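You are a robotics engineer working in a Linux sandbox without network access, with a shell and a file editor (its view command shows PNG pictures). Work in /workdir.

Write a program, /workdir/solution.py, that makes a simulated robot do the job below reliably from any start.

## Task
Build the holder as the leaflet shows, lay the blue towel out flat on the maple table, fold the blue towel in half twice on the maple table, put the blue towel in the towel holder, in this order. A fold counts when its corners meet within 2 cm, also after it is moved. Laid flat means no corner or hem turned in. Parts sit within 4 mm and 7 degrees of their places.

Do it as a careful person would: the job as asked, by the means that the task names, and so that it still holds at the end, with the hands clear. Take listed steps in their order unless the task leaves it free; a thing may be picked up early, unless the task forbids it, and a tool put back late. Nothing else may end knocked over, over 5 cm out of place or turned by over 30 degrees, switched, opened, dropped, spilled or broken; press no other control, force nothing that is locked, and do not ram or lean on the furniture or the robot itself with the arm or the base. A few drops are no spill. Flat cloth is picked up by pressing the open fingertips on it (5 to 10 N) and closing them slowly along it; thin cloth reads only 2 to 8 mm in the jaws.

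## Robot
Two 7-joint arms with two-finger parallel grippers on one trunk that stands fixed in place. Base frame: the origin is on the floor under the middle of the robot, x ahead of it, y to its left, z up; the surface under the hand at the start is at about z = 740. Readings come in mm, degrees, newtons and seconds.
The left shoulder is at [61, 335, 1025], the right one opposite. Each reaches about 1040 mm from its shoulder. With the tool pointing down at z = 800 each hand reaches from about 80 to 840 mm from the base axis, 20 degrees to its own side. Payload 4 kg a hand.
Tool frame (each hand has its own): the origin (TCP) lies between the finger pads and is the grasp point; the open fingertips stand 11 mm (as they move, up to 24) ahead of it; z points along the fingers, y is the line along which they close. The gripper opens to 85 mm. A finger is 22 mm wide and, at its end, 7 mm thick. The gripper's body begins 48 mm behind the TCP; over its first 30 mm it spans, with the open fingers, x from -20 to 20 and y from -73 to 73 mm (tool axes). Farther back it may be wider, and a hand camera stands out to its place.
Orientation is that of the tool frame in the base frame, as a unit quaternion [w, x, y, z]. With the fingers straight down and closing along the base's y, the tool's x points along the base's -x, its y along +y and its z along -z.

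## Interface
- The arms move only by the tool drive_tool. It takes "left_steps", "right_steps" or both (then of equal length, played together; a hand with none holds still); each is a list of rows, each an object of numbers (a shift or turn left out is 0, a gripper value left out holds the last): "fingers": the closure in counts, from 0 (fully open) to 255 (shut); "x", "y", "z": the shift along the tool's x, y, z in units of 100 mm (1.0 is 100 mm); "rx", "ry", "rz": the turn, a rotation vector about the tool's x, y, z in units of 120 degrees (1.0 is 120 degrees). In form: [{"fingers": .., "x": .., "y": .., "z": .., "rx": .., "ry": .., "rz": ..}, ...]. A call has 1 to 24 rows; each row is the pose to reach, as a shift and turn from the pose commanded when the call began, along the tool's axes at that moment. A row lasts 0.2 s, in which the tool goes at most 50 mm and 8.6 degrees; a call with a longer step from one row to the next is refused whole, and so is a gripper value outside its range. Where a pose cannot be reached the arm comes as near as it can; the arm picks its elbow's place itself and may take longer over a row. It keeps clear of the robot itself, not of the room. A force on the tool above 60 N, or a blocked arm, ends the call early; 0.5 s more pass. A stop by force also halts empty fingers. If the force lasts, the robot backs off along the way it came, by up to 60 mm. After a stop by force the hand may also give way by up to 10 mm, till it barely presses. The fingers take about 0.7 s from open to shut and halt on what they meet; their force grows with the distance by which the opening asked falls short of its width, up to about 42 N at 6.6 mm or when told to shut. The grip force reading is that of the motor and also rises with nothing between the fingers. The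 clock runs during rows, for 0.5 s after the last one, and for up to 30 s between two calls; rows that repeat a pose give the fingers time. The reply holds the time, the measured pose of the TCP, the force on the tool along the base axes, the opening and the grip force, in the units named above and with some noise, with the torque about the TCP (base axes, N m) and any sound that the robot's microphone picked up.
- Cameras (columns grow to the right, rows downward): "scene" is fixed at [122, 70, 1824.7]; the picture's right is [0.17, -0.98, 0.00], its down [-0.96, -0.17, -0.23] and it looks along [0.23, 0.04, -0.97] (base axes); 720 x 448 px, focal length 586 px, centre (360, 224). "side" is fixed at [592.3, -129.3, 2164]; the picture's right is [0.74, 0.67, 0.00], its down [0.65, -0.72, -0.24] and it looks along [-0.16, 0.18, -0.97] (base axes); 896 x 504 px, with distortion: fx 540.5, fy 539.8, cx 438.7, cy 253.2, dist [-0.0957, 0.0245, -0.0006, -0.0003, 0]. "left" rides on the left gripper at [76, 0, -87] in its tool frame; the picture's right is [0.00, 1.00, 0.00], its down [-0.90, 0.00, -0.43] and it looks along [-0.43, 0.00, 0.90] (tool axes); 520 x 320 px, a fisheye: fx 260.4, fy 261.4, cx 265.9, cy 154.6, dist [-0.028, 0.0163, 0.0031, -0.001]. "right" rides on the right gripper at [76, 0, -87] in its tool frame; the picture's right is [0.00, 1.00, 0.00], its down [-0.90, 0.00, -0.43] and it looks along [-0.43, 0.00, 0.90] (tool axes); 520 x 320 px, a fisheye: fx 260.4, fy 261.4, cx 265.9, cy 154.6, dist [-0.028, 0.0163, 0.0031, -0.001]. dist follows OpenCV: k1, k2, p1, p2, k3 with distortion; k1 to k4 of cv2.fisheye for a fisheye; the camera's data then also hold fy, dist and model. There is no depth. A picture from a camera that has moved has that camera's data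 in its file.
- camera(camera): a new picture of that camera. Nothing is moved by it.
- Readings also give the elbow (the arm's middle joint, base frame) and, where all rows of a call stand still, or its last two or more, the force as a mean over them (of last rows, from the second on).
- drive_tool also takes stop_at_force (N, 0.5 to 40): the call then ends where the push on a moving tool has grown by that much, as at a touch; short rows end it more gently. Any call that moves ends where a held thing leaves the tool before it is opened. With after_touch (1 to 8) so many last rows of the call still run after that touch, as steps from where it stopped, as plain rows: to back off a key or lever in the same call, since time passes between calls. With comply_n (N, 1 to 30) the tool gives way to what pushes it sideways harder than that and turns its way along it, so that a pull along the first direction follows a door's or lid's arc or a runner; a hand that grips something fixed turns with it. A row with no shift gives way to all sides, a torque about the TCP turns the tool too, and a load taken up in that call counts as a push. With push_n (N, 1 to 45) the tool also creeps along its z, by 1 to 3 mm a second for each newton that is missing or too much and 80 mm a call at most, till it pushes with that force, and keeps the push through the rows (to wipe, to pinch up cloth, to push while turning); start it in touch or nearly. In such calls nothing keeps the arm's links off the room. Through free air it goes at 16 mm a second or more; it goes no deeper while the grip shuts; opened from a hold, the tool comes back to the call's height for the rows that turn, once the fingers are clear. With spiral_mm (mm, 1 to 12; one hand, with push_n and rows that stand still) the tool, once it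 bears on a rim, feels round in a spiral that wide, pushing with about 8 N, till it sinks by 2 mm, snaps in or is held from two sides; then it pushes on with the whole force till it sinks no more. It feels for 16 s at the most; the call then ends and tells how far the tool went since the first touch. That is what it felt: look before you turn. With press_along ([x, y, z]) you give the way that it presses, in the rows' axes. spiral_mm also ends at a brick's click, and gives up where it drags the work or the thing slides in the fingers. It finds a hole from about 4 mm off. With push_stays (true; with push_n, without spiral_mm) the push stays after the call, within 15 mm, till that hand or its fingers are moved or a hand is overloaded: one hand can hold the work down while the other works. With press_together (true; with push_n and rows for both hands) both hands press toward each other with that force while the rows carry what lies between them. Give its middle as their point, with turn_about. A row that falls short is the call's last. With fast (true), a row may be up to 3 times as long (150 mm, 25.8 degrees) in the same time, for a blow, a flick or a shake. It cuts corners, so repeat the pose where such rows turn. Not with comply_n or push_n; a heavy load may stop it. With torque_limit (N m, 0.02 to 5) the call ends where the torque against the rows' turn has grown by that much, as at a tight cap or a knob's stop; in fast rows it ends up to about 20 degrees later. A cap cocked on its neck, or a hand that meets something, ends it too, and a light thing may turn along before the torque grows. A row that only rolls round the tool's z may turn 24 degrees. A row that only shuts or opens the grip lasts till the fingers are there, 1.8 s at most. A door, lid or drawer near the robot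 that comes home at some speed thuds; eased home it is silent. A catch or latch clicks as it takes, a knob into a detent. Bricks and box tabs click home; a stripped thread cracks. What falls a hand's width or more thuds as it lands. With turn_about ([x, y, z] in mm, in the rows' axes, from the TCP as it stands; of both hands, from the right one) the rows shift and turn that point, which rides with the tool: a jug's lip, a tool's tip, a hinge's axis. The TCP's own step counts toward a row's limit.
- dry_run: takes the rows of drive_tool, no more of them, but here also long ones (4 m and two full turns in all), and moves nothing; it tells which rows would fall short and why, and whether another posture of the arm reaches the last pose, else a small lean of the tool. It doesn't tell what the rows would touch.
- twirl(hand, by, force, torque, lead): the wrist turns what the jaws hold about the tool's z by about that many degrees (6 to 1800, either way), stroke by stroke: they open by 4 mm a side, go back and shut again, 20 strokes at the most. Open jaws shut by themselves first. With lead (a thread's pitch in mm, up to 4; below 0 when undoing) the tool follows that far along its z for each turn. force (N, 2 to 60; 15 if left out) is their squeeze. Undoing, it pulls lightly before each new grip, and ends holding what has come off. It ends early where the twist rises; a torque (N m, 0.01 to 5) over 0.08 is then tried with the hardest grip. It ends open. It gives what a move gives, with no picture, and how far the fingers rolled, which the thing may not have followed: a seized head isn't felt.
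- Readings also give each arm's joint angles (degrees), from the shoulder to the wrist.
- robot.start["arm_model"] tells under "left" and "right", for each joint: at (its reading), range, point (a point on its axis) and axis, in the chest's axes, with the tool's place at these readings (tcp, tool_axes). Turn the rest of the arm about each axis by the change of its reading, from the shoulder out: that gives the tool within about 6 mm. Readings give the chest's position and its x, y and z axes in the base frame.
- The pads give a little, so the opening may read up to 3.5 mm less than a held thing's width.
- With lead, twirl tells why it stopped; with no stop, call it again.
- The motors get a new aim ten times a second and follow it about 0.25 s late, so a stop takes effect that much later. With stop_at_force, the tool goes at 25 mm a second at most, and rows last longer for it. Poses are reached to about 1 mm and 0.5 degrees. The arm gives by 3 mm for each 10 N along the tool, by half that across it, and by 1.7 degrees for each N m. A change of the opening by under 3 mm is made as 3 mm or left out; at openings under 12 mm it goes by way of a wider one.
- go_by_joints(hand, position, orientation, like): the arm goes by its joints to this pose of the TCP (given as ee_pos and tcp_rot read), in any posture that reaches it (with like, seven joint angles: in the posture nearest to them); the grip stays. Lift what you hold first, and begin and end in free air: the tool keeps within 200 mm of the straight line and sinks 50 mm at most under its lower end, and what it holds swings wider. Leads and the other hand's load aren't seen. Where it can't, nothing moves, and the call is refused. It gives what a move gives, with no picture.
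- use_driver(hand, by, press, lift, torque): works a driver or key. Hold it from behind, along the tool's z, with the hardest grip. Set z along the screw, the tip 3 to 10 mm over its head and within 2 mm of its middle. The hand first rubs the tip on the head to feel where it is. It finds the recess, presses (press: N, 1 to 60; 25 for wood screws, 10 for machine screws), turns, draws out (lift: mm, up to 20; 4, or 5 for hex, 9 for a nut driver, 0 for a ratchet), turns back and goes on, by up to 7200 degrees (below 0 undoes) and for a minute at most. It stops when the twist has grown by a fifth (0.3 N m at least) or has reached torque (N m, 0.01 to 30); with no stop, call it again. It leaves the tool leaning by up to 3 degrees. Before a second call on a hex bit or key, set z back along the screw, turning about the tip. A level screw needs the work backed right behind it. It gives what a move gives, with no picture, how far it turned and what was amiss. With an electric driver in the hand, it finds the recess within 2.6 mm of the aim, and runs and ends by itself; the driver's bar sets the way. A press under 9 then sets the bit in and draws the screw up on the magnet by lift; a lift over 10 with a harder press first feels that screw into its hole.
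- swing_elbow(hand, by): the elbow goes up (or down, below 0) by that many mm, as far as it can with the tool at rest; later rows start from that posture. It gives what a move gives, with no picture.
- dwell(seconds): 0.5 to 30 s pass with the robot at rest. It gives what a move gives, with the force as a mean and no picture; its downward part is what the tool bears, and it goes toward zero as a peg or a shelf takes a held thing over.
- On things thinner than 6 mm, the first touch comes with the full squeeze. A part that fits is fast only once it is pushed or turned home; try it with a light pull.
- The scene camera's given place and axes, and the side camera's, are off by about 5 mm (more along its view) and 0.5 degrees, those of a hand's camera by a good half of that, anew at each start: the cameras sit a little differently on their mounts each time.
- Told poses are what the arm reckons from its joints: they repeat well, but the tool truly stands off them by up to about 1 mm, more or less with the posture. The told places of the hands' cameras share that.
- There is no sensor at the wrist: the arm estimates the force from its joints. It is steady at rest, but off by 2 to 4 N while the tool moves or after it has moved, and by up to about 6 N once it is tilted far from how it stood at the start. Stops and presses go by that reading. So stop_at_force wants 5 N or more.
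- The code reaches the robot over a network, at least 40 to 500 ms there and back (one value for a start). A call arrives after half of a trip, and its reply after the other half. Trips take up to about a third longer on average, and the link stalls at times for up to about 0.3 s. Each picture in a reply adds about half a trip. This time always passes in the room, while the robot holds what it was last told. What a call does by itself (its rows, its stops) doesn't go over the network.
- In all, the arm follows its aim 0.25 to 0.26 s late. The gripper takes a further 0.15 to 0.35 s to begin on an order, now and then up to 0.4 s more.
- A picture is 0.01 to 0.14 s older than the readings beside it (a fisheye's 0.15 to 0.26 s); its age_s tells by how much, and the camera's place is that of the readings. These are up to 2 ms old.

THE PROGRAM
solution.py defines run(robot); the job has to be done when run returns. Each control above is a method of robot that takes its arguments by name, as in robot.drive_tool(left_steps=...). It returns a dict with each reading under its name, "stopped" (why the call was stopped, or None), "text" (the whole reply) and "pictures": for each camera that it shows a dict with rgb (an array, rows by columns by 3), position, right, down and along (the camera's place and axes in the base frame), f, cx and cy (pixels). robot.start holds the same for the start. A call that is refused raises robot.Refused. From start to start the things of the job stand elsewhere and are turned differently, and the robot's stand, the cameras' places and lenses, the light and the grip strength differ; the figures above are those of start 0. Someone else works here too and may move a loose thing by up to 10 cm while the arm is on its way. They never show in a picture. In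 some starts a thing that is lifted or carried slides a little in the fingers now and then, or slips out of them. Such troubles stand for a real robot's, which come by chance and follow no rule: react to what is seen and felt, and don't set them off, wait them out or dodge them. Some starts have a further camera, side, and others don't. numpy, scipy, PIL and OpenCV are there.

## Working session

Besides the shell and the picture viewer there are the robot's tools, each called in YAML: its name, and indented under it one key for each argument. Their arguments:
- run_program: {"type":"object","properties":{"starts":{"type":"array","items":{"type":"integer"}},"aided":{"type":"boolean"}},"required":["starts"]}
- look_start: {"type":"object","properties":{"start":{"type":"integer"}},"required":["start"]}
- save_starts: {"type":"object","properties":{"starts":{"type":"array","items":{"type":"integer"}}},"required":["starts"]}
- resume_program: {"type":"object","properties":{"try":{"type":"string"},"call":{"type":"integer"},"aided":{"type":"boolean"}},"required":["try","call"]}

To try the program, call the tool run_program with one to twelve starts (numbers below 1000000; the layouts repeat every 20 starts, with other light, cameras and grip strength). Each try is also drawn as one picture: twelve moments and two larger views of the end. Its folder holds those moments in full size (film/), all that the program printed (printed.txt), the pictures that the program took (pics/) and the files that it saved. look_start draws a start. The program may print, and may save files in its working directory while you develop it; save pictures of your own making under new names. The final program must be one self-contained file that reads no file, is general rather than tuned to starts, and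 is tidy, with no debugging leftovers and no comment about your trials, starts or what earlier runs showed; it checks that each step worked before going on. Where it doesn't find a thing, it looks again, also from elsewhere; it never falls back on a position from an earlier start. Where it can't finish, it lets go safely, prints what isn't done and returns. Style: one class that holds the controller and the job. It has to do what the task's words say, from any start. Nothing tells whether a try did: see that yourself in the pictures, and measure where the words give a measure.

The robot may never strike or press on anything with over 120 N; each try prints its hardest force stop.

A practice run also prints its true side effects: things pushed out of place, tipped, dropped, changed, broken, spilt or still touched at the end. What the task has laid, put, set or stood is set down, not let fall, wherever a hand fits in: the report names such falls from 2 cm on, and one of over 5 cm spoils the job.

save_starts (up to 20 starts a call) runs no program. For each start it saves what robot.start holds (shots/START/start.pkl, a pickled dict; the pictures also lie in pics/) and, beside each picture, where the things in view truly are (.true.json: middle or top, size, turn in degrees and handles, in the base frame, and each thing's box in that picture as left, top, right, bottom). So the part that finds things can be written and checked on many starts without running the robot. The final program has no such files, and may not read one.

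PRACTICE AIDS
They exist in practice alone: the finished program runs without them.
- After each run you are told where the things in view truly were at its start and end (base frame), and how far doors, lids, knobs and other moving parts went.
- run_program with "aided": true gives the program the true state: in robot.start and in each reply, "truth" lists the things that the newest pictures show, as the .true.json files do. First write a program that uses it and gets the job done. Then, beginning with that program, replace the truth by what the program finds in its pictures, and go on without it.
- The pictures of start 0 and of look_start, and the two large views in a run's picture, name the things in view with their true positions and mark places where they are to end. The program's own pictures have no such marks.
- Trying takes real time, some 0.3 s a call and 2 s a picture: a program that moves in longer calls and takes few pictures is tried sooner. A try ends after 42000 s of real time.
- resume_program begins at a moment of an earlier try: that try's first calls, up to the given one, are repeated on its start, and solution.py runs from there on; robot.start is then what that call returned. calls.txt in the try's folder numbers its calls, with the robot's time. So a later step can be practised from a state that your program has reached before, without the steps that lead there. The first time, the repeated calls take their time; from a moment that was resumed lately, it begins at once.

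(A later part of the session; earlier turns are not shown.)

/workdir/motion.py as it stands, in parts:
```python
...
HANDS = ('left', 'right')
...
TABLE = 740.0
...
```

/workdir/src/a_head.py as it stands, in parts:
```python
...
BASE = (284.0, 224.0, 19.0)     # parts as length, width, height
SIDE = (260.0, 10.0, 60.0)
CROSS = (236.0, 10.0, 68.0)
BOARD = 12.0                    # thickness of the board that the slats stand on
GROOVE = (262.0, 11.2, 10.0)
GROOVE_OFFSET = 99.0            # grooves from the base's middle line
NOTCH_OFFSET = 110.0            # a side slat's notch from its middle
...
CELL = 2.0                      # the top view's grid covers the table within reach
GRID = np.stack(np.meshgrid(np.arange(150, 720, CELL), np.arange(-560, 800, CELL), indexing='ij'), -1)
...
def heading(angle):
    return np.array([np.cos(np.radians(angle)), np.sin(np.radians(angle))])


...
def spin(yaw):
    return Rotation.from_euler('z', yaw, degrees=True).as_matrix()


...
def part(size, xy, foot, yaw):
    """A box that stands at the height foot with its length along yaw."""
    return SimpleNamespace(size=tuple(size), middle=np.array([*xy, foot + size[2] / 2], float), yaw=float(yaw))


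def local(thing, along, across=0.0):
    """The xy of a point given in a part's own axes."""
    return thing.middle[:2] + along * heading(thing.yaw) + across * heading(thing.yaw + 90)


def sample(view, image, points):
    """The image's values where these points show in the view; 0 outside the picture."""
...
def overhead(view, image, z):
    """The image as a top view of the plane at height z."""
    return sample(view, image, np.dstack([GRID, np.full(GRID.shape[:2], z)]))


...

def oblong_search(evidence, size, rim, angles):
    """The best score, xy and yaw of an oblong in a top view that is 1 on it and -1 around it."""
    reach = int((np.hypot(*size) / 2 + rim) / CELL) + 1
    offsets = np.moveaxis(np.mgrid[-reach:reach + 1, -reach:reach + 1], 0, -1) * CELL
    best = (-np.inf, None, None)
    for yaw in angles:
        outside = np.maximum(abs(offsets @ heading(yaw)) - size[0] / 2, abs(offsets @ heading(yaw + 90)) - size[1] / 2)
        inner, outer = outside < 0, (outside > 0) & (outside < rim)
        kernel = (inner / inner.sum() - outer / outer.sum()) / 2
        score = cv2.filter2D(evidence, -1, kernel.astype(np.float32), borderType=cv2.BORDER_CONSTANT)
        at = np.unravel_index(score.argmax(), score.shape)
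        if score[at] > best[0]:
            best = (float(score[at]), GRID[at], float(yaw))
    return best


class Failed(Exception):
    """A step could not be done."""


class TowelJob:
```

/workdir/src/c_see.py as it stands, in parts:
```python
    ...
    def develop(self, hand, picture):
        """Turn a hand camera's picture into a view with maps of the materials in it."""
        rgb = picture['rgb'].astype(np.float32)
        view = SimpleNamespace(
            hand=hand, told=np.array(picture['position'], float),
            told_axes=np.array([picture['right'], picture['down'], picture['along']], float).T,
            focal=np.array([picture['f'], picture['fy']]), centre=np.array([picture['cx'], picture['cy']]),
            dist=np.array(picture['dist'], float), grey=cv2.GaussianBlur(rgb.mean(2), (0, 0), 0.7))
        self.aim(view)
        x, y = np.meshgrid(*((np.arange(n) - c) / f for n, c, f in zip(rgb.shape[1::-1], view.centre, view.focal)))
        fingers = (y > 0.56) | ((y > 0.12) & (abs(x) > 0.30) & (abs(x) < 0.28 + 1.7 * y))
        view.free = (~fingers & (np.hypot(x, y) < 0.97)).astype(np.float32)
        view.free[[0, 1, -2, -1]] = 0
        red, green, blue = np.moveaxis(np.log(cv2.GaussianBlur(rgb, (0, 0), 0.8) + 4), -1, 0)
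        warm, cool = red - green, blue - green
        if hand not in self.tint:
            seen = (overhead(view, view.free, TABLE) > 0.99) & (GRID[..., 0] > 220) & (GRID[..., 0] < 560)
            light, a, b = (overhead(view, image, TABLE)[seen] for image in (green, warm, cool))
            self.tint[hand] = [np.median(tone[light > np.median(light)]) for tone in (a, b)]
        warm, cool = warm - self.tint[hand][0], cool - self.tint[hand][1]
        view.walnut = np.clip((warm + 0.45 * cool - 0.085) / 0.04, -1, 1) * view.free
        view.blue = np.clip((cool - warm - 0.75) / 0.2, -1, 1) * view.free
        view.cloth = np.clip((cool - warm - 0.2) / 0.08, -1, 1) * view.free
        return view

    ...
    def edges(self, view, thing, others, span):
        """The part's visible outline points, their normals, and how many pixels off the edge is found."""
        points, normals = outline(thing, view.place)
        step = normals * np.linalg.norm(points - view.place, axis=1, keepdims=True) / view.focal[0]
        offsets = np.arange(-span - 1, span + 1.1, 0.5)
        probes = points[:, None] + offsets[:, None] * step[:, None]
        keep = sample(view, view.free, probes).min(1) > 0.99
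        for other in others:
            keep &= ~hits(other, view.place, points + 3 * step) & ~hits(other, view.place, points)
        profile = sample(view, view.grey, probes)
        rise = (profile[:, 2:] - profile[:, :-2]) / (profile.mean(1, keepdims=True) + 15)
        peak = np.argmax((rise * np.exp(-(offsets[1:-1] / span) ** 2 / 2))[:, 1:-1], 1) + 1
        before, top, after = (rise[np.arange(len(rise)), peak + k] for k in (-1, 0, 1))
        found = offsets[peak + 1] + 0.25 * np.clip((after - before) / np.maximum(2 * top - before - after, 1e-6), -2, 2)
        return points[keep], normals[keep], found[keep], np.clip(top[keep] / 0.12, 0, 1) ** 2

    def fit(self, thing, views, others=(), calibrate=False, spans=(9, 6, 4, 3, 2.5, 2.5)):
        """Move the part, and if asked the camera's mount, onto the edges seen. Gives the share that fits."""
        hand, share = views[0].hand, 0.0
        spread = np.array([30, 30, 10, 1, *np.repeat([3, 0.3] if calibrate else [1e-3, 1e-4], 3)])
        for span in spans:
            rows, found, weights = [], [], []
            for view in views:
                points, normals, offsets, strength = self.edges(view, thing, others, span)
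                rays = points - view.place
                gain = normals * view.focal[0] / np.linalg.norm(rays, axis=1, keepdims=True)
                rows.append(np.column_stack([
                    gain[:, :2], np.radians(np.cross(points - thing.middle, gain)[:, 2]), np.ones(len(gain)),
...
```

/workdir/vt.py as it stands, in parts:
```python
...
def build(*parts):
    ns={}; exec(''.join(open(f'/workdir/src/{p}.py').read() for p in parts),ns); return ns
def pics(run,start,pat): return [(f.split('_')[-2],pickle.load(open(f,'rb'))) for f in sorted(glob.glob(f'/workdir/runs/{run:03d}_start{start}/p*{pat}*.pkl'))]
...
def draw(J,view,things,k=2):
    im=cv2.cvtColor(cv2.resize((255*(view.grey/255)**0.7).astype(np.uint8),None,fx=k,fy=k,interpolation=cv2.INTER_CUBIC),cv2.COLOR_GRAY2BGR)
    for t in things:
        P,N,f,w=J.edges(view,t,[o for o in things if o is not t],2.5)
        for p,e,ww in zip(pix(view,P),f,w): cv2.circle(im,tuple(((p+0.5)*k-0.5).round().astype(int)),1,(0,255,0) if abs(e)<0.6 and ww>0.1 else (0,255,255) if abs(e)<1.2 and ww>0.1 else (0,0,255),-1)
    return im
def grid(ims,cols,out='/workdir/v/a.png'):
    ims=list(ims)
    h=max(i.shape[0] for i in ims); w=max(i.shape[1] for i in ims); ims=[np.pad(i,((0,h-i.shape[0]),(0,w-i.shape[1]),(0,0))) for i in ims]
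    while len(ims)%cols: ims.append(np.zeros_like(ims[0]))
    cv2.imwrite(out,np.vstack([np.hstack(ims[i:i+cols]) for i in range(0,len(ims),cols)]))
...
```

View /workdir/v/a.png

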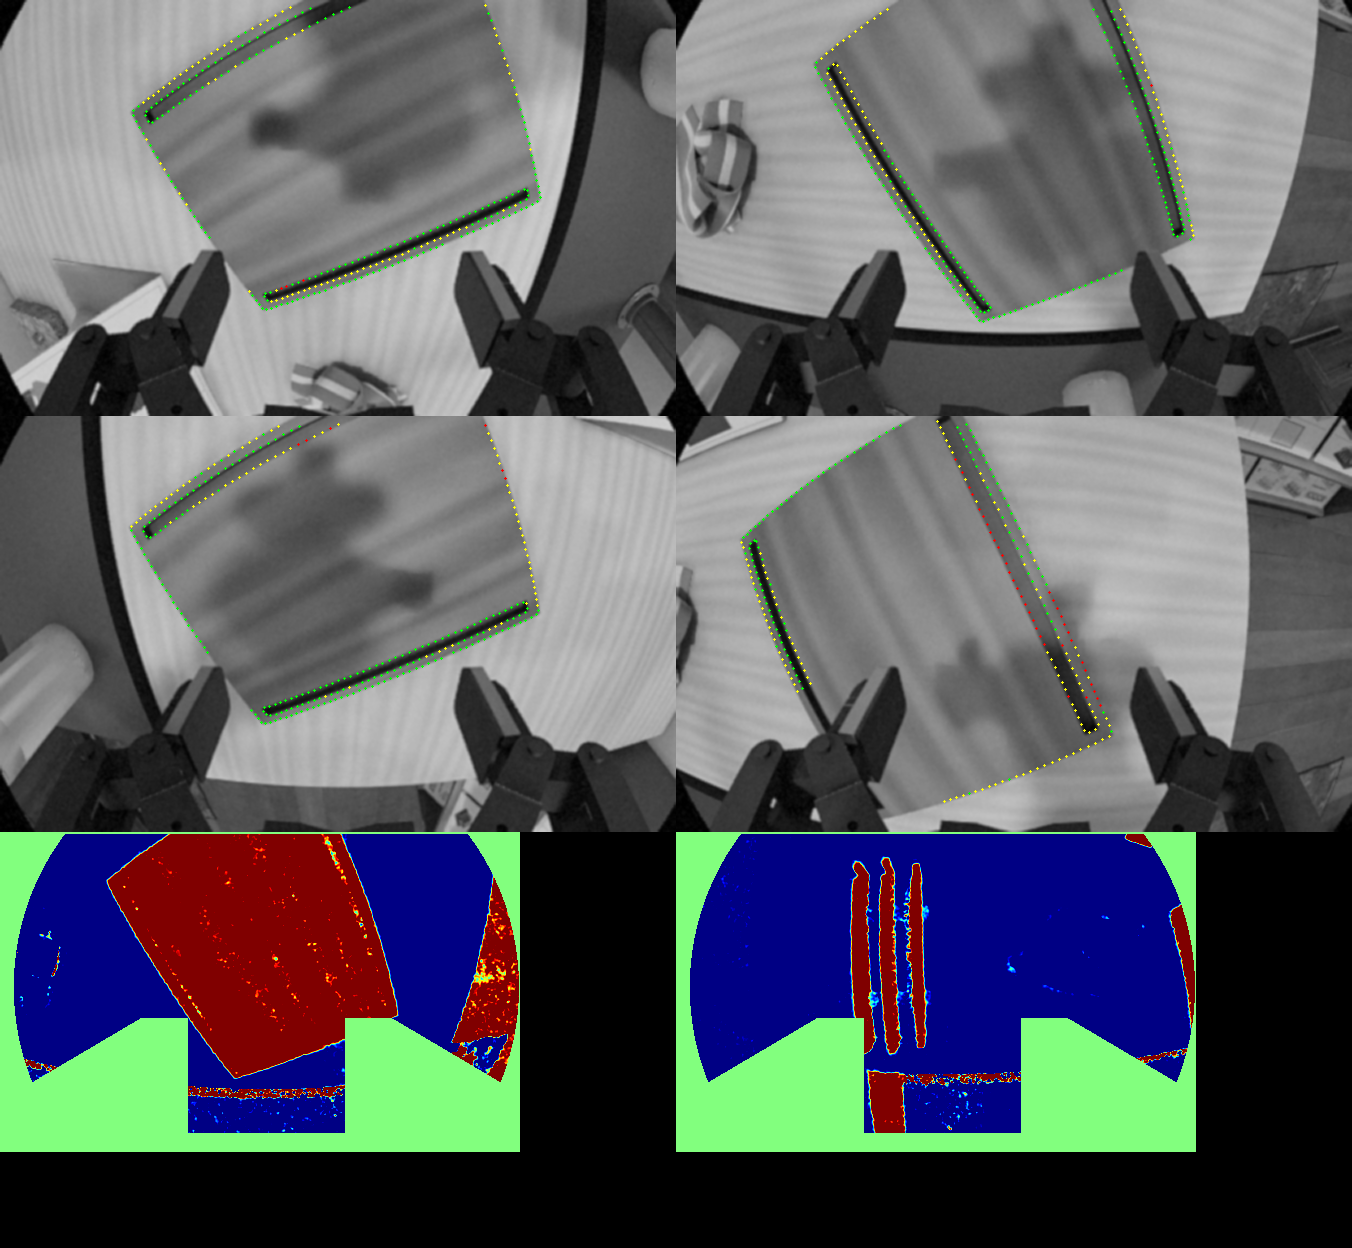

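```bash
cd /workdir; cat > t2.py <<'EOF'
from vt import *
ns=build('a_head','c_see'); globals().update(ns); np.set_printoptions(precision=2,suppress=True,linewidth=150)
for s in (0,4,8,13):
    J=TowelJob(); J.mount={h:np.zeros(6) for h in HANDS}; J.tint={}
    S={h:J.develop(h,c) for h,c in pics(25,s,'_s')}
    sc,xy,yaw=oblong_search(overhead(S['right'],S['right'].walnut,759),BASE[:2],20,range(-90,90,3))
    V=[J.develop(h,c) for h,c in pics(25,s,'right_h')]+[S['right']]
    b=part(BASE,xy,TABLE,yaw); J.fit(b,V,calibrate=True,spans=(9,9,6,6,4,3,2.5,2.5))
    A=[];F=[];W=[]
    for v in V:
        P,N,f,w=J.edges(v,b,[],2.5); rays=P-v.place; g=N*v.focal[0]/np.linalg.norm(rays,axis=1,keepdims=True)
        L=(P-b.middle)@spin(b.yaw); gl=g@spin(b.yaw)
        ow=abs(abs(L[:,1])-112)<.01; ol=abs(abs(L[:,0])-142)<.01; gi=abs(abs(L[:,1])-93.4)<.01; go=abs(abs(L[:,1])-104.6)<.01; ge=abs(abs(L[:,0])-131)<.01
        sy=gl[:,1]*np.sign(L[:,1]); sx=gl[:,0]*np.sign(L[:,0])
        A.append(np.column_stack([np.ones(len(f)),ow*sy,ol*sx,gi*sy,go*sy,ge*sx,g[:,:2],np.radians(np.cross(P-b.middle,g)[:,2]),-g@v.axes,-np.radians(np.cross(rays,g))@v.axes])); F.append(f); W.append(w)
    A=np.vstack(A);F=np.concatenate(F);W=np.concatenate(W)
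    x=np.linalg.solve((A.T*W)@A+np.eye(15)*1e-2,(A.T*W)@F); e=F-A@x
    print(s,'bias,halfW,halfL,gin,gout,gend',x[:6],'pose',x[6:9],'cam',x[9:],'rms',np.sqrt(np.average(e**2,weights=W)).round(2))
EOF
python t2.py
```

```text
0 bias,halfW,halfL,gin,gout,gend [-0.68  0.41  0.34 -1.9  -0.59 -0.03] pose [ 0.1  -0.03 -0.28] cam [-0.95  0.33  2.12  0.11  0.09  0.31] rms 0.3
4 bias,halfW,halfL,gin,gout,gend [-0.63  0.53  0.47 -1.91 -0.45  0.35] pose [ 0.1  -0.04 -0.1 ] cam [-0.56  0.51  1.93  0.15  0.07  0.1 ] rms 0.24
8 bias,halfW,halfL,gin,gout,gend [-0.42 -0.11 -0.4  -1.85 -1.03 -0.64] pose [ 0.05  0.01 -0.37] cam [-1.39  0.61  2.92  0.18  0.15  0.42] rms 0.36
13 bias,halfW,halfL,gin,gout,gend [-0.94  1.54  1.47 -1.6   0.5   1.21] pose [-0.08  0.04  0.03] cam [-0.79  0.34  0.63  0.08  0.12  0.01] rms 0.33
```

```bash
cd /workdir; sed -i 's/np.eye(15)\*1e-2/np.diag([1e-2,1e6,1e6]+[1e-2]*12)/' t2.py; python t2.py; python - <<'EOF'
from vt import *
from lib0 import plane
ns=build('a_head','c_see'); globals().update(ns)
J=TowelJob(); J.mount={h:np.zeros(6) for h in HANDS}; J.tint={}
s=13
S={h:J.develop(h,c) for h,c in pics(25,s,'_s')}
sc,xy,yaw=oblong_search(overhead(S['right'],S['right'].walnut,759),BASE[:2],20,range(-90,90,3))
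V=[J.develop(h,c) for h,c in pics(25,s,'right_h')]+[S['right']]
b=part(BASE,xy,TABLE,yaw); J.fit(b,V,calibrate=True,spans=(9,9,6,6,4,3,2.5,2.5))
a=np.arange(-60,60,1.); 
for v in V[:4]:
  for sg in (-1,1):
    y=sg*np.arange(86,118,1.); P=np.array([[[*local(b,u,w),759] for w in y] for u in a]); cam=(v.place-b.middle)@spin(b.yaw)
    print(sg,'cam',cam[1:].round(),' '.join(f'{g:.0f}' for g in np.median(sample(v,v.grey,P),0)))
EOF
```

```text
0 bias,halfW,halfL,gin,gout,gend [-0.47  0.   -0.   -1.72 -0.92 -0.41] pose [ 0.12 -0.03 -0.33] cam [-1.08  0.33  2.3   0.11  0.11  0.35] rms 0.3
4 bias,halfW,halfL,gin,gout,gend [-0.35  0.   -0.   -1.65 -0.88 -0.16] pose [ 0.12 -0.03 -0.15] cam [-0.71  0.62  2.16  0.17  0.08  0.14] rms 0.25
8 bias,halfW,halfL,gin,gout,gend [-0.53  0.   -0.   -1.93 -0.83 -0.4 ] pose [ 0.03  0.03 -0.37] cam [-1.34  0.65  2.76  0.19  0.15  0.43] rms 0.37
13 bias,halfW,halfL,gin,gout,gend [-0.31  0.   -0.   -1.36 -0.83 -0.23] pose [ 0.08 -0.02 -0.2 ] cam [-0.69  0.25  2.11  0.09  0.04  0.23] rms 0.37
-1 cam [-77. 254.] 77 77 77 78 79 79 74 60 42 33 32 32 32 32 32 31 29 29 41 61 72 72 70 69 67 67 71 83 94 98 100 102
1 cam [-77. 254.] 83 85 86 87 87 85 78 67 54 40 28 17 9 5 5 7 15 28 45 60 69 72 72 71 73 82 96 113 126 134 137 138
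-1 cam [ 17. 254.] 72 73 73 73 74 72 66 54 41 34 30 28 24 17 10 7 11 23 41 60 71 76 76 75 74 78 86 96 107 114 115 116
1 cam [ 17. 254.] 86 87 88 90 90 88 81 69 58 53 52 52 51 47 35 21 15 25 46 65 74 75 74 73 73 79 92 109 120 125 126 126
-1 cam [ 76. 255.] 72 73 73 73 73 70 63 50 38 27 17 10 6 5 6 9 17 32 50 68 78 82 81 80 82 88 96 108 118 125 126 126
1 cam [ 76. 255.] 103 104 106 108 109 109 104 91 80 77 77 77 76 75 74 73 68 56 57 77 93 96 95 95 92 90 98 115 130 136 136 136
-1 cam [-83. 247.] 115 115 114 115 115 114 106 87 68 60 60 61 61 60 60 59 55 50 50 63 76 81 81 80 78 77 78 87 97 102 103 103
1 cam [-83. 247.] 83 85 86 87 88 86 81 71 56 40 26 15 8 5 5 6 11 23 39 57 68 72 73 72 73 78 91 108 123 134 138 140
```

```bash
cd /workdir; python - <<'EOF'
s=open('src/a_head.py').read()
s=s.replace("GROOVE = (262.0, 11.2, 10.0)","GROOVE = (261.8, 11.8, 10.0)").replace("GROOVE_OFFSET = 99.0 ","GROOVE_OFFSET = 98.0 ")
i=s.index("def oblong_search"); j=s.index("class Failed")
s=s[:i]+'''def inside(thing, xy, margin=0.0):
    """Which of the points lie within the part's footprint, grown by the margin."""
    offset = xy - thing.middle[:2]
    return ((abs(offset @ heading(thing.yaw)) < thing.size[0] / 2 + margin)
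            & (abs(offset @ heading(thing.yaw + 90)) < thing.size[1] / 2 + margin))


def oblongs(evidence, size, rim, least, step=3):
    """The xy and yaw of oblongs, best first, in a top view that is 1 on them and -1 around them."""
    reach = int((np.hypot(*size[:2]) / 2 + rim) / CELL) + 1
    offsets = np.moveaxis(np.mgrid[-reach:reach + 1, -reach:reach + 1], 0, -1) * CELL
    yaws, scores = np.arange(-90, 90, step), []
    for yaw in yaws:
        shape = part(size, (0, 0), 0, yaw)
        inner = inside(shape, offsets)
        outer = inside(shape, offsets, rim) & ~inner
        kernel = (inner / inner.sum() - outer / outer.sum()).astype(np.float32) / 2
        scores.append(cv2.filter2D(evidence, -1, kernel, borderType=cv2.BORDER_CONSTANT))
    score, yaw = np.max(scores, 0), yaws[np.argmax(scores, 0)]
    while score.max() > least:
        at = np.unravel_index(score.argmax(), score.shape)
        yield GRID[at], float(yaw[at])
        score[inside(part(size, GRID[at], 0, yaw[at]), GRID, rim)] = 0


'''+s[j:]
open('src/a_head.py','w').write(s)
EOF
cat > t3.py <<'EOF'
from vt import *
ns=build('a_head','c_see'); globals().update(ns); np.set_printoptions(precision=1,suppress=True,linewidth=170)
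ims=[]
for s in (0,4,8,13):
    J=TowelJob(); J.mount={h:np.zeros(6) for h in HANDS}; J.tint={}
    S={h:J.develop(h,c) for h,c in pics(25,s,'_s')}
    xy,yaw=next(oblongs(overhead(S['right'],S['right'].walnut,759),BASE,20,0.5))
    V=[J.develop(h,c) for h,c in pics(25,s,'left_h')]
    b=part(BASE,xy,TABLE,yaw); sh=J.fit(b,V,calibrate=True,spans=(9,9,6,6,4,3,2.5,2.5)); print(s,'cal',round(sh,2),b.middle,J.mount['left'])
    print([(t['centre'][:2],t['yaw']+90) for t in pics(25,s,'_s')[0][1]['truth'] if 'slat' in t['name'] and 'centre' in t and 'board' not in t['name']])
    K=[J.develop(h,c) for h,c in pics(25,s,'left_k')]; J.aim(S['left'])
    for v in (S['left'],K[3]):
        ev=np.minimum(overhead(v,v.walnut,758),overhead(v,v.walnut,808))
        sl=[part(SIDE,xy,752,yaw) for xy,yaw in oblongs(ev,(250,10,60),12,0.45,2)]
        for t in sl:
            J.fit(t,[v],[o for o in sl if o is not t],spans=(5,4,3))
            a=np.arange(-170,170.); P=np.array([[[*local(t,u,w),816] for u in a] for w in (-2,0,2)])
            wal=sample(v,v.walnut,P).mean(0); on=a[cv2.blur(wal[None],(5,1))[0]>0]
            run=np.split(on,np.where(np.diff(on)>16)[0]+1); on=max(run,key=len); L=on[-1]-on[0]
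            t.middle[:2]=local(t,(on[-1]+on[0])/2); t.size=SIDE if L>248 else CROSS; t.middle[2]=752+t.size[2]/2
            sh=J.fit(t,[v],[o for o in sl if o is not t],spans=(4,3,2.5))
            g=[sample(v,v.grey,np.array([[[*local(t,sg*u,w),812] for u in np.arange(96,127,3)] for w in (-2,0,2)])).mean(0).round().astype(int) for sg in (-1,1)]
            print('   ',L,t.middle[:2],round(t.yaw,1),round(sh,2),*(g if L>248 else []))
        if s in (4,13): ims.append(draw(J,v,sl,1.4))
grid(ims,2)
EOF
python t3.py
```

```text
0 cal 1.0 [ 388.  -211.3  749.5] [ 2.1 -0.3 -3.1 -0.1 -0.1 -0. ]
[([363.0, 501.0], -4.0), ([360.0, 461.0], -4.0), ([357.0, 422.0], -4.0)]
    220.0 [356.7 464.3] -4.3 0.78
    226.0 [354.3 422.4] -4.7 0.62
    198.0 [376.2 499.7] -4.6 0.85
    241.0 [353.1 421.5] -4.4 0.54
    219.0 [372.1 462.6] -4.4 0.7
    141.0 [415.8 495.1] -4.4 0.71
4 cal 0.99 [ 398.3 -225.8  749.5] [ 2.1  1.9  4.9 -0.3  0.  -0. ]
[([366.0, 507.0], 2.0), ([367.0, 467.0], 2.0), ([369.0, 427.0], 2.0)]
    240.0 [377.7 469.7] 1.5 0.76
    171.0 [376.3 433.9] 1.8 0.79
    201.0 [378.  506.6] 1.5 0.87
    197.0 [361.1 469. ] 1.7 0.68
    227.0 [364.1 426.7] 1.5 0.62
    137.0 [421.  506.7] 1.5 0.66
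8 cal 0.99 [ 383.3 -256.2  749.5] [ 2.  -1.   0.4 -0.1 -0.2 -0. ]
[([380.0, 455.0], 0.0), ([380.0, 415.0], 0.0), ([380.0, 375.0], 0.0)]
    250.0 [381.5 455.3] -0.4 0.75 [84 81 79 77 78 78 77 77 73 65 69] [59 59 59 69 58 43 31 47 53 53 53]
    249.0 [386.7 417.4] -0.2 0.84 [74 72 70 66 63 60 59 59 60 60 60] [ 67  62  65  62  62  72  72  72  72  95 135]
    229.0 [383.5 374.9] -0.6 0.59
    241.0 [392.  416.9] -0.3 0.67
    228.0 [376.1 374.8] -0.4 0.64
    138.0 [432.4 452.8] -0.2 0.64
13 cal 0.98 [ 406.8 -123.8  749.5] [ 0.1  0.8  2.5 -0.1  0.   0. ]
[([367.0, 609.0], -4.0), ([364.0, 569.0], -4.0), ([361.0, 529.0], -4.0)]
    229.0 [355.8 528.8] -3.8 0.57
    230.0 [375.7 570.3] -3.8 0.65
    137.0 [427.4 602.7] -3.8 0.65
```

View /workdir/v/a.png

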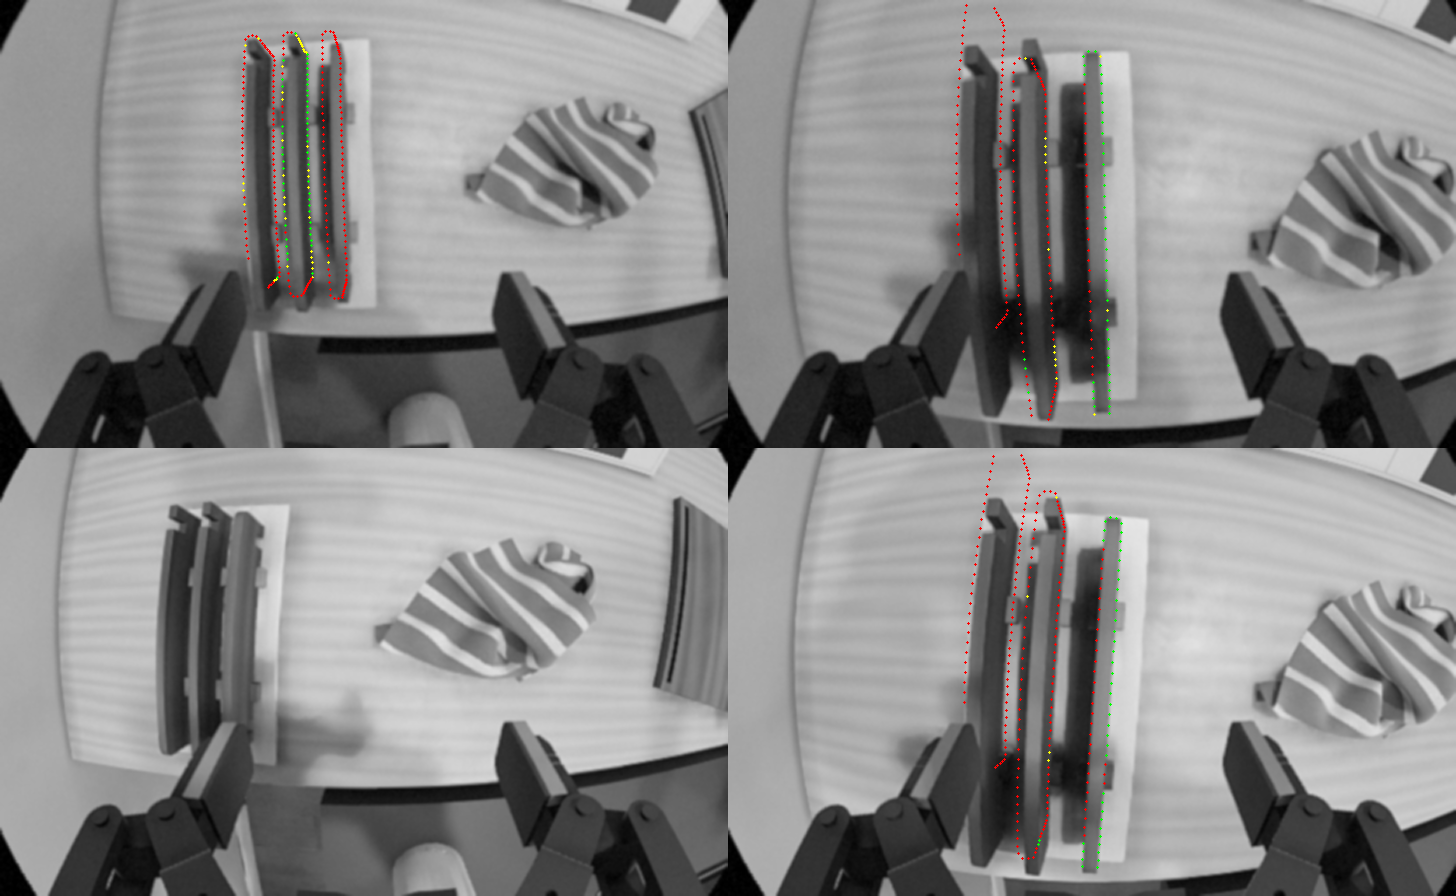

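```bash
cd /workdir; python - <<'EOF'
s=open('src/c_see.py').read()
s=s.replace("""        view.walnut = np.clip((warm + 0.45 * cool - 0.085) / 0.04, -1, 1) * view.free
""","""        redness = warm + 0.45 * cool        # shadows leave this as it is
        view.pale = 100 - 400 * np.clip(redness, -0.02, 0.17)
        view.walnut = np.clip((redness - 0.075) / 0.04, -1, 1) * view.free
""")
s=s.replace("profile = sample(view, view.grey, probes)","profile = sample(view, view.grey if thing.size == BASE else view.pale, probes)")
s=s.replace("spread = np.array([30, 30, 10, 1, *np.repeat","spread = np.array([30, 30, 10, 1 if thing.size == BASE else 1e-3, *np.repeat")
open('src/c_see.py','w').write(s)
s=open('t3.py').read()
s=s.replace("(S['left'],K[3])","(S['left'],K[3],K[1])").replace("if s in (4,13): ims.append(draw(J,v,sl,1.4))","if s in (4,13) and v is not K[1]: ims+=[draw(J,v,sl,1.),col((v.pale-70)/40)]")
s=s.replace("grid(ims,2)","grid([i[:,80:400] for i in ims],4)")
open('t3.py','w').write(s)
EOF
python t3.py
```

```text
0 cal 1.0 [ 388.  -211.3  749.5] [ 2.1 -0.3 -3.1 -0.1 -0.1 -0. ]
[([363.0, 501.0], -4.0), ([360.0, 461.0], -4.0), ([357.0, 422.0], -4.0)]
    247.0 [367.6 462.4] -4.1 0.66
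    227.0 [360.7 423.9] -4.3 0.76
    172.0 [375.2 504. ] -4.3 0.48
    258.0 [359.  462.9] -4.6 0.74 [44 47 47 48 48 49 49 49 57 48 36] [72 70 70 59 56 74 58 46 68 67 66]
    240.0 [352.3 422.2] -4.4 0.7
    141.0 [421.4 498.8] -4.4 0.38
    302.0 [321.  505.6] -4.8 0.59 [45 46 45 44 43 42 41 40 41 40 38] [81 80 80 80 80 80 80 80 80 80 81]
    314.0 [314.8 465.2] -4.3 0.57 [51 49 47 45 45 46 46 45 44 43 44] [100 100  98  99  98  98  96  93  89  88  87]
    242.0 [354.2 422.3] -4.5 0.56
4 cal 0.99 [ 398.3 -225.8  749.5] [ 2.1  1.9  4.9 -0.2  0.  -0. ]
[([366.0, 507.0], 2.0), ([367.0, 467.0], 2.0), ([369.0, 427.0], 2.0)]
    245.0 [371.2 467.9] 2.0 0.52
    227.0 [373.  429.9] 1.9 0.83
    167.0 [377.5 511.1] 1.8 0.47
    242.0 [371.6 467.8] 1.4 0.49
    228.0 [362.4 427.3] 1.6 0.65
    136.0 [424.9 510.6] 1.6 0.37
    258.0 [346.1 506.8] 1.7 0.51 [57 55 50 40 36 32 31 31 30 30 32] [68 69 69 68 69 69 69 69 70 58 54]
    266.0 [334.3 466.3] 1.6 0.59 [18 16 16 20 25 26 27 28 28 29 30] [86 86 85 85 84 81 80 79 80 79 78]
    251.0 [348.2 425.6] 1.4 0.65 [58 62 27  5  4  4  4  5 15 23 23] [98 98 98 97 96 96 96 95 95 94 92]
8 cal 0.99 [ 383.3 -256.2  749.5] [ 2.  -1.   0.4 -0.1 -0.2 -0. ]
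[([380.0, 455.0], 0.0), ([380.0, 415.0], 0.0), ([380.0, 375.0], 0.0)]
    250.0 [381.2 456.5] -0.3 0.79 [84 81 79 77 80 81 80 79 76 66 75] [60 60 61 77 83 70 51 52 57 57 57]
    251.0 [379.4 416.2] -0.4 0.77 [ 72  68  64  62  60  59  60  59  55  56 102] [72 71 72 59 47 34 32 44 63 65 65]
    230.0 [384.9 375.2] -0.4 0.56
    247.0 [387.5 414.3] 0.1 0.53
    229.0 [375.4 375.2] -0.3 0.74
    138.0 [437.1 456.4] -0.1 0.39
    269.0 [350.4 455.8] -0.5 0.77 [109  62  44  44  42  41  40  42  41  41  40] [69 68 68 68 68 68 68 68 67 68 67]
    252.0 [365.4 415.3] -0.3 0.64 [ 85  85  84  77  95 107  36   5   4   5   6] [74 73 72 72 71 72 71 67 49 49 23]
    255.0 [376.  373.9] -0.4 0.48 [ 92  92  92  91  88  80 103 128 127  88  17] [94 95 94 93 91 88 74 10  0  0  0]
    140.0 [132.4 469.4] 0.8 0.64
13 cal 0.98 [ 406.8 -123.8  749.5] [ 0.1  0.8  2.5 -0.1  0.   0. ]
[([367.0, 609.0], -4.0), ([364.0, 569.0], -4.0), ([361.0, 529.0], -4.0)]
    245.0 [369.9 567.9] -3.5 0.62
    229.0 [355.3 529.4] -3.8 0.78
    137.0 [435.3 605.8] -3.6 0.4
    298.0 [328.5 613.6] -4.8 0.52 [53 52 52 48 49 51 50 48 48 49 47] [90 91 90 91 90 91 91 91 91 91 91]
    294.0 [333.6 571.8] -4.0 0.67 [67 66 66 64 62 60 59 58 57 56 56] [110 107 105 102 100  98  99 100  99  98  98]
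    269.0 [378.1 526.9] -4.1 0.6 [79 79 79 79 80 78 77 77 79 79 78] [79  0  0  0  0  0  0  0  0  0  0]
```

View /workdir/v/a.png

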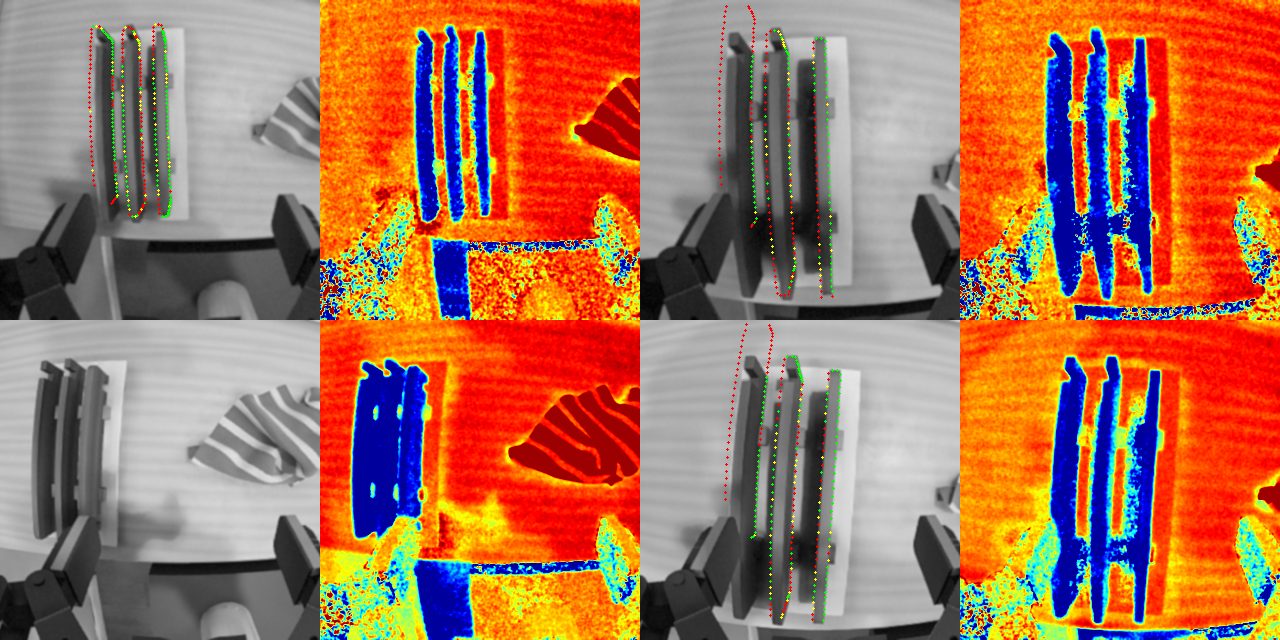

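```bash
cd /workdir; ls; ls src runs | head -80; wc -l motion.py cloth0.py cloth1.py src/*.py vt.py lib0.py
```

```text
base.py
c1.py
cloth0.py
cloth1.py
e1.py
e10.py
e11.py
e12.py
e13.py
e14.py
e15.py
e16.py
e17.py
e18.py
e2.py
e3.py
e4.py
e5.py
e6.py
e7.py
e8.py
e9.py
lib0.py
m1.py
mont.py
motion.py
pics
runs
shots
solution.py
src
start0
t1.py
t2.py
t3.py
tv.py
v
vt.py
runs:
002_start0
003_start0
004_start0
005_start0
006_start0
007_start0
008_start0
009_start0
010_start0
011_start0
012_start0
013_start0
014_start0
015_start0
016_start0
017_start0
018_start0
019_start0
020_start0
021_start0
022_start0
023_start0
023_start1
023_start2
023_start3
023_start4
023_start5
024_start6
025_start0
025_start13
025_start4
025_start8

src:
a_head.py
c_see.py
  103 motion.py
   43 cloth0.py
   28 cloth1.py
  153 src/a_head.py
   85 src/c_see.py
   19 vt.py
   33 lib0.py
  464 total
```

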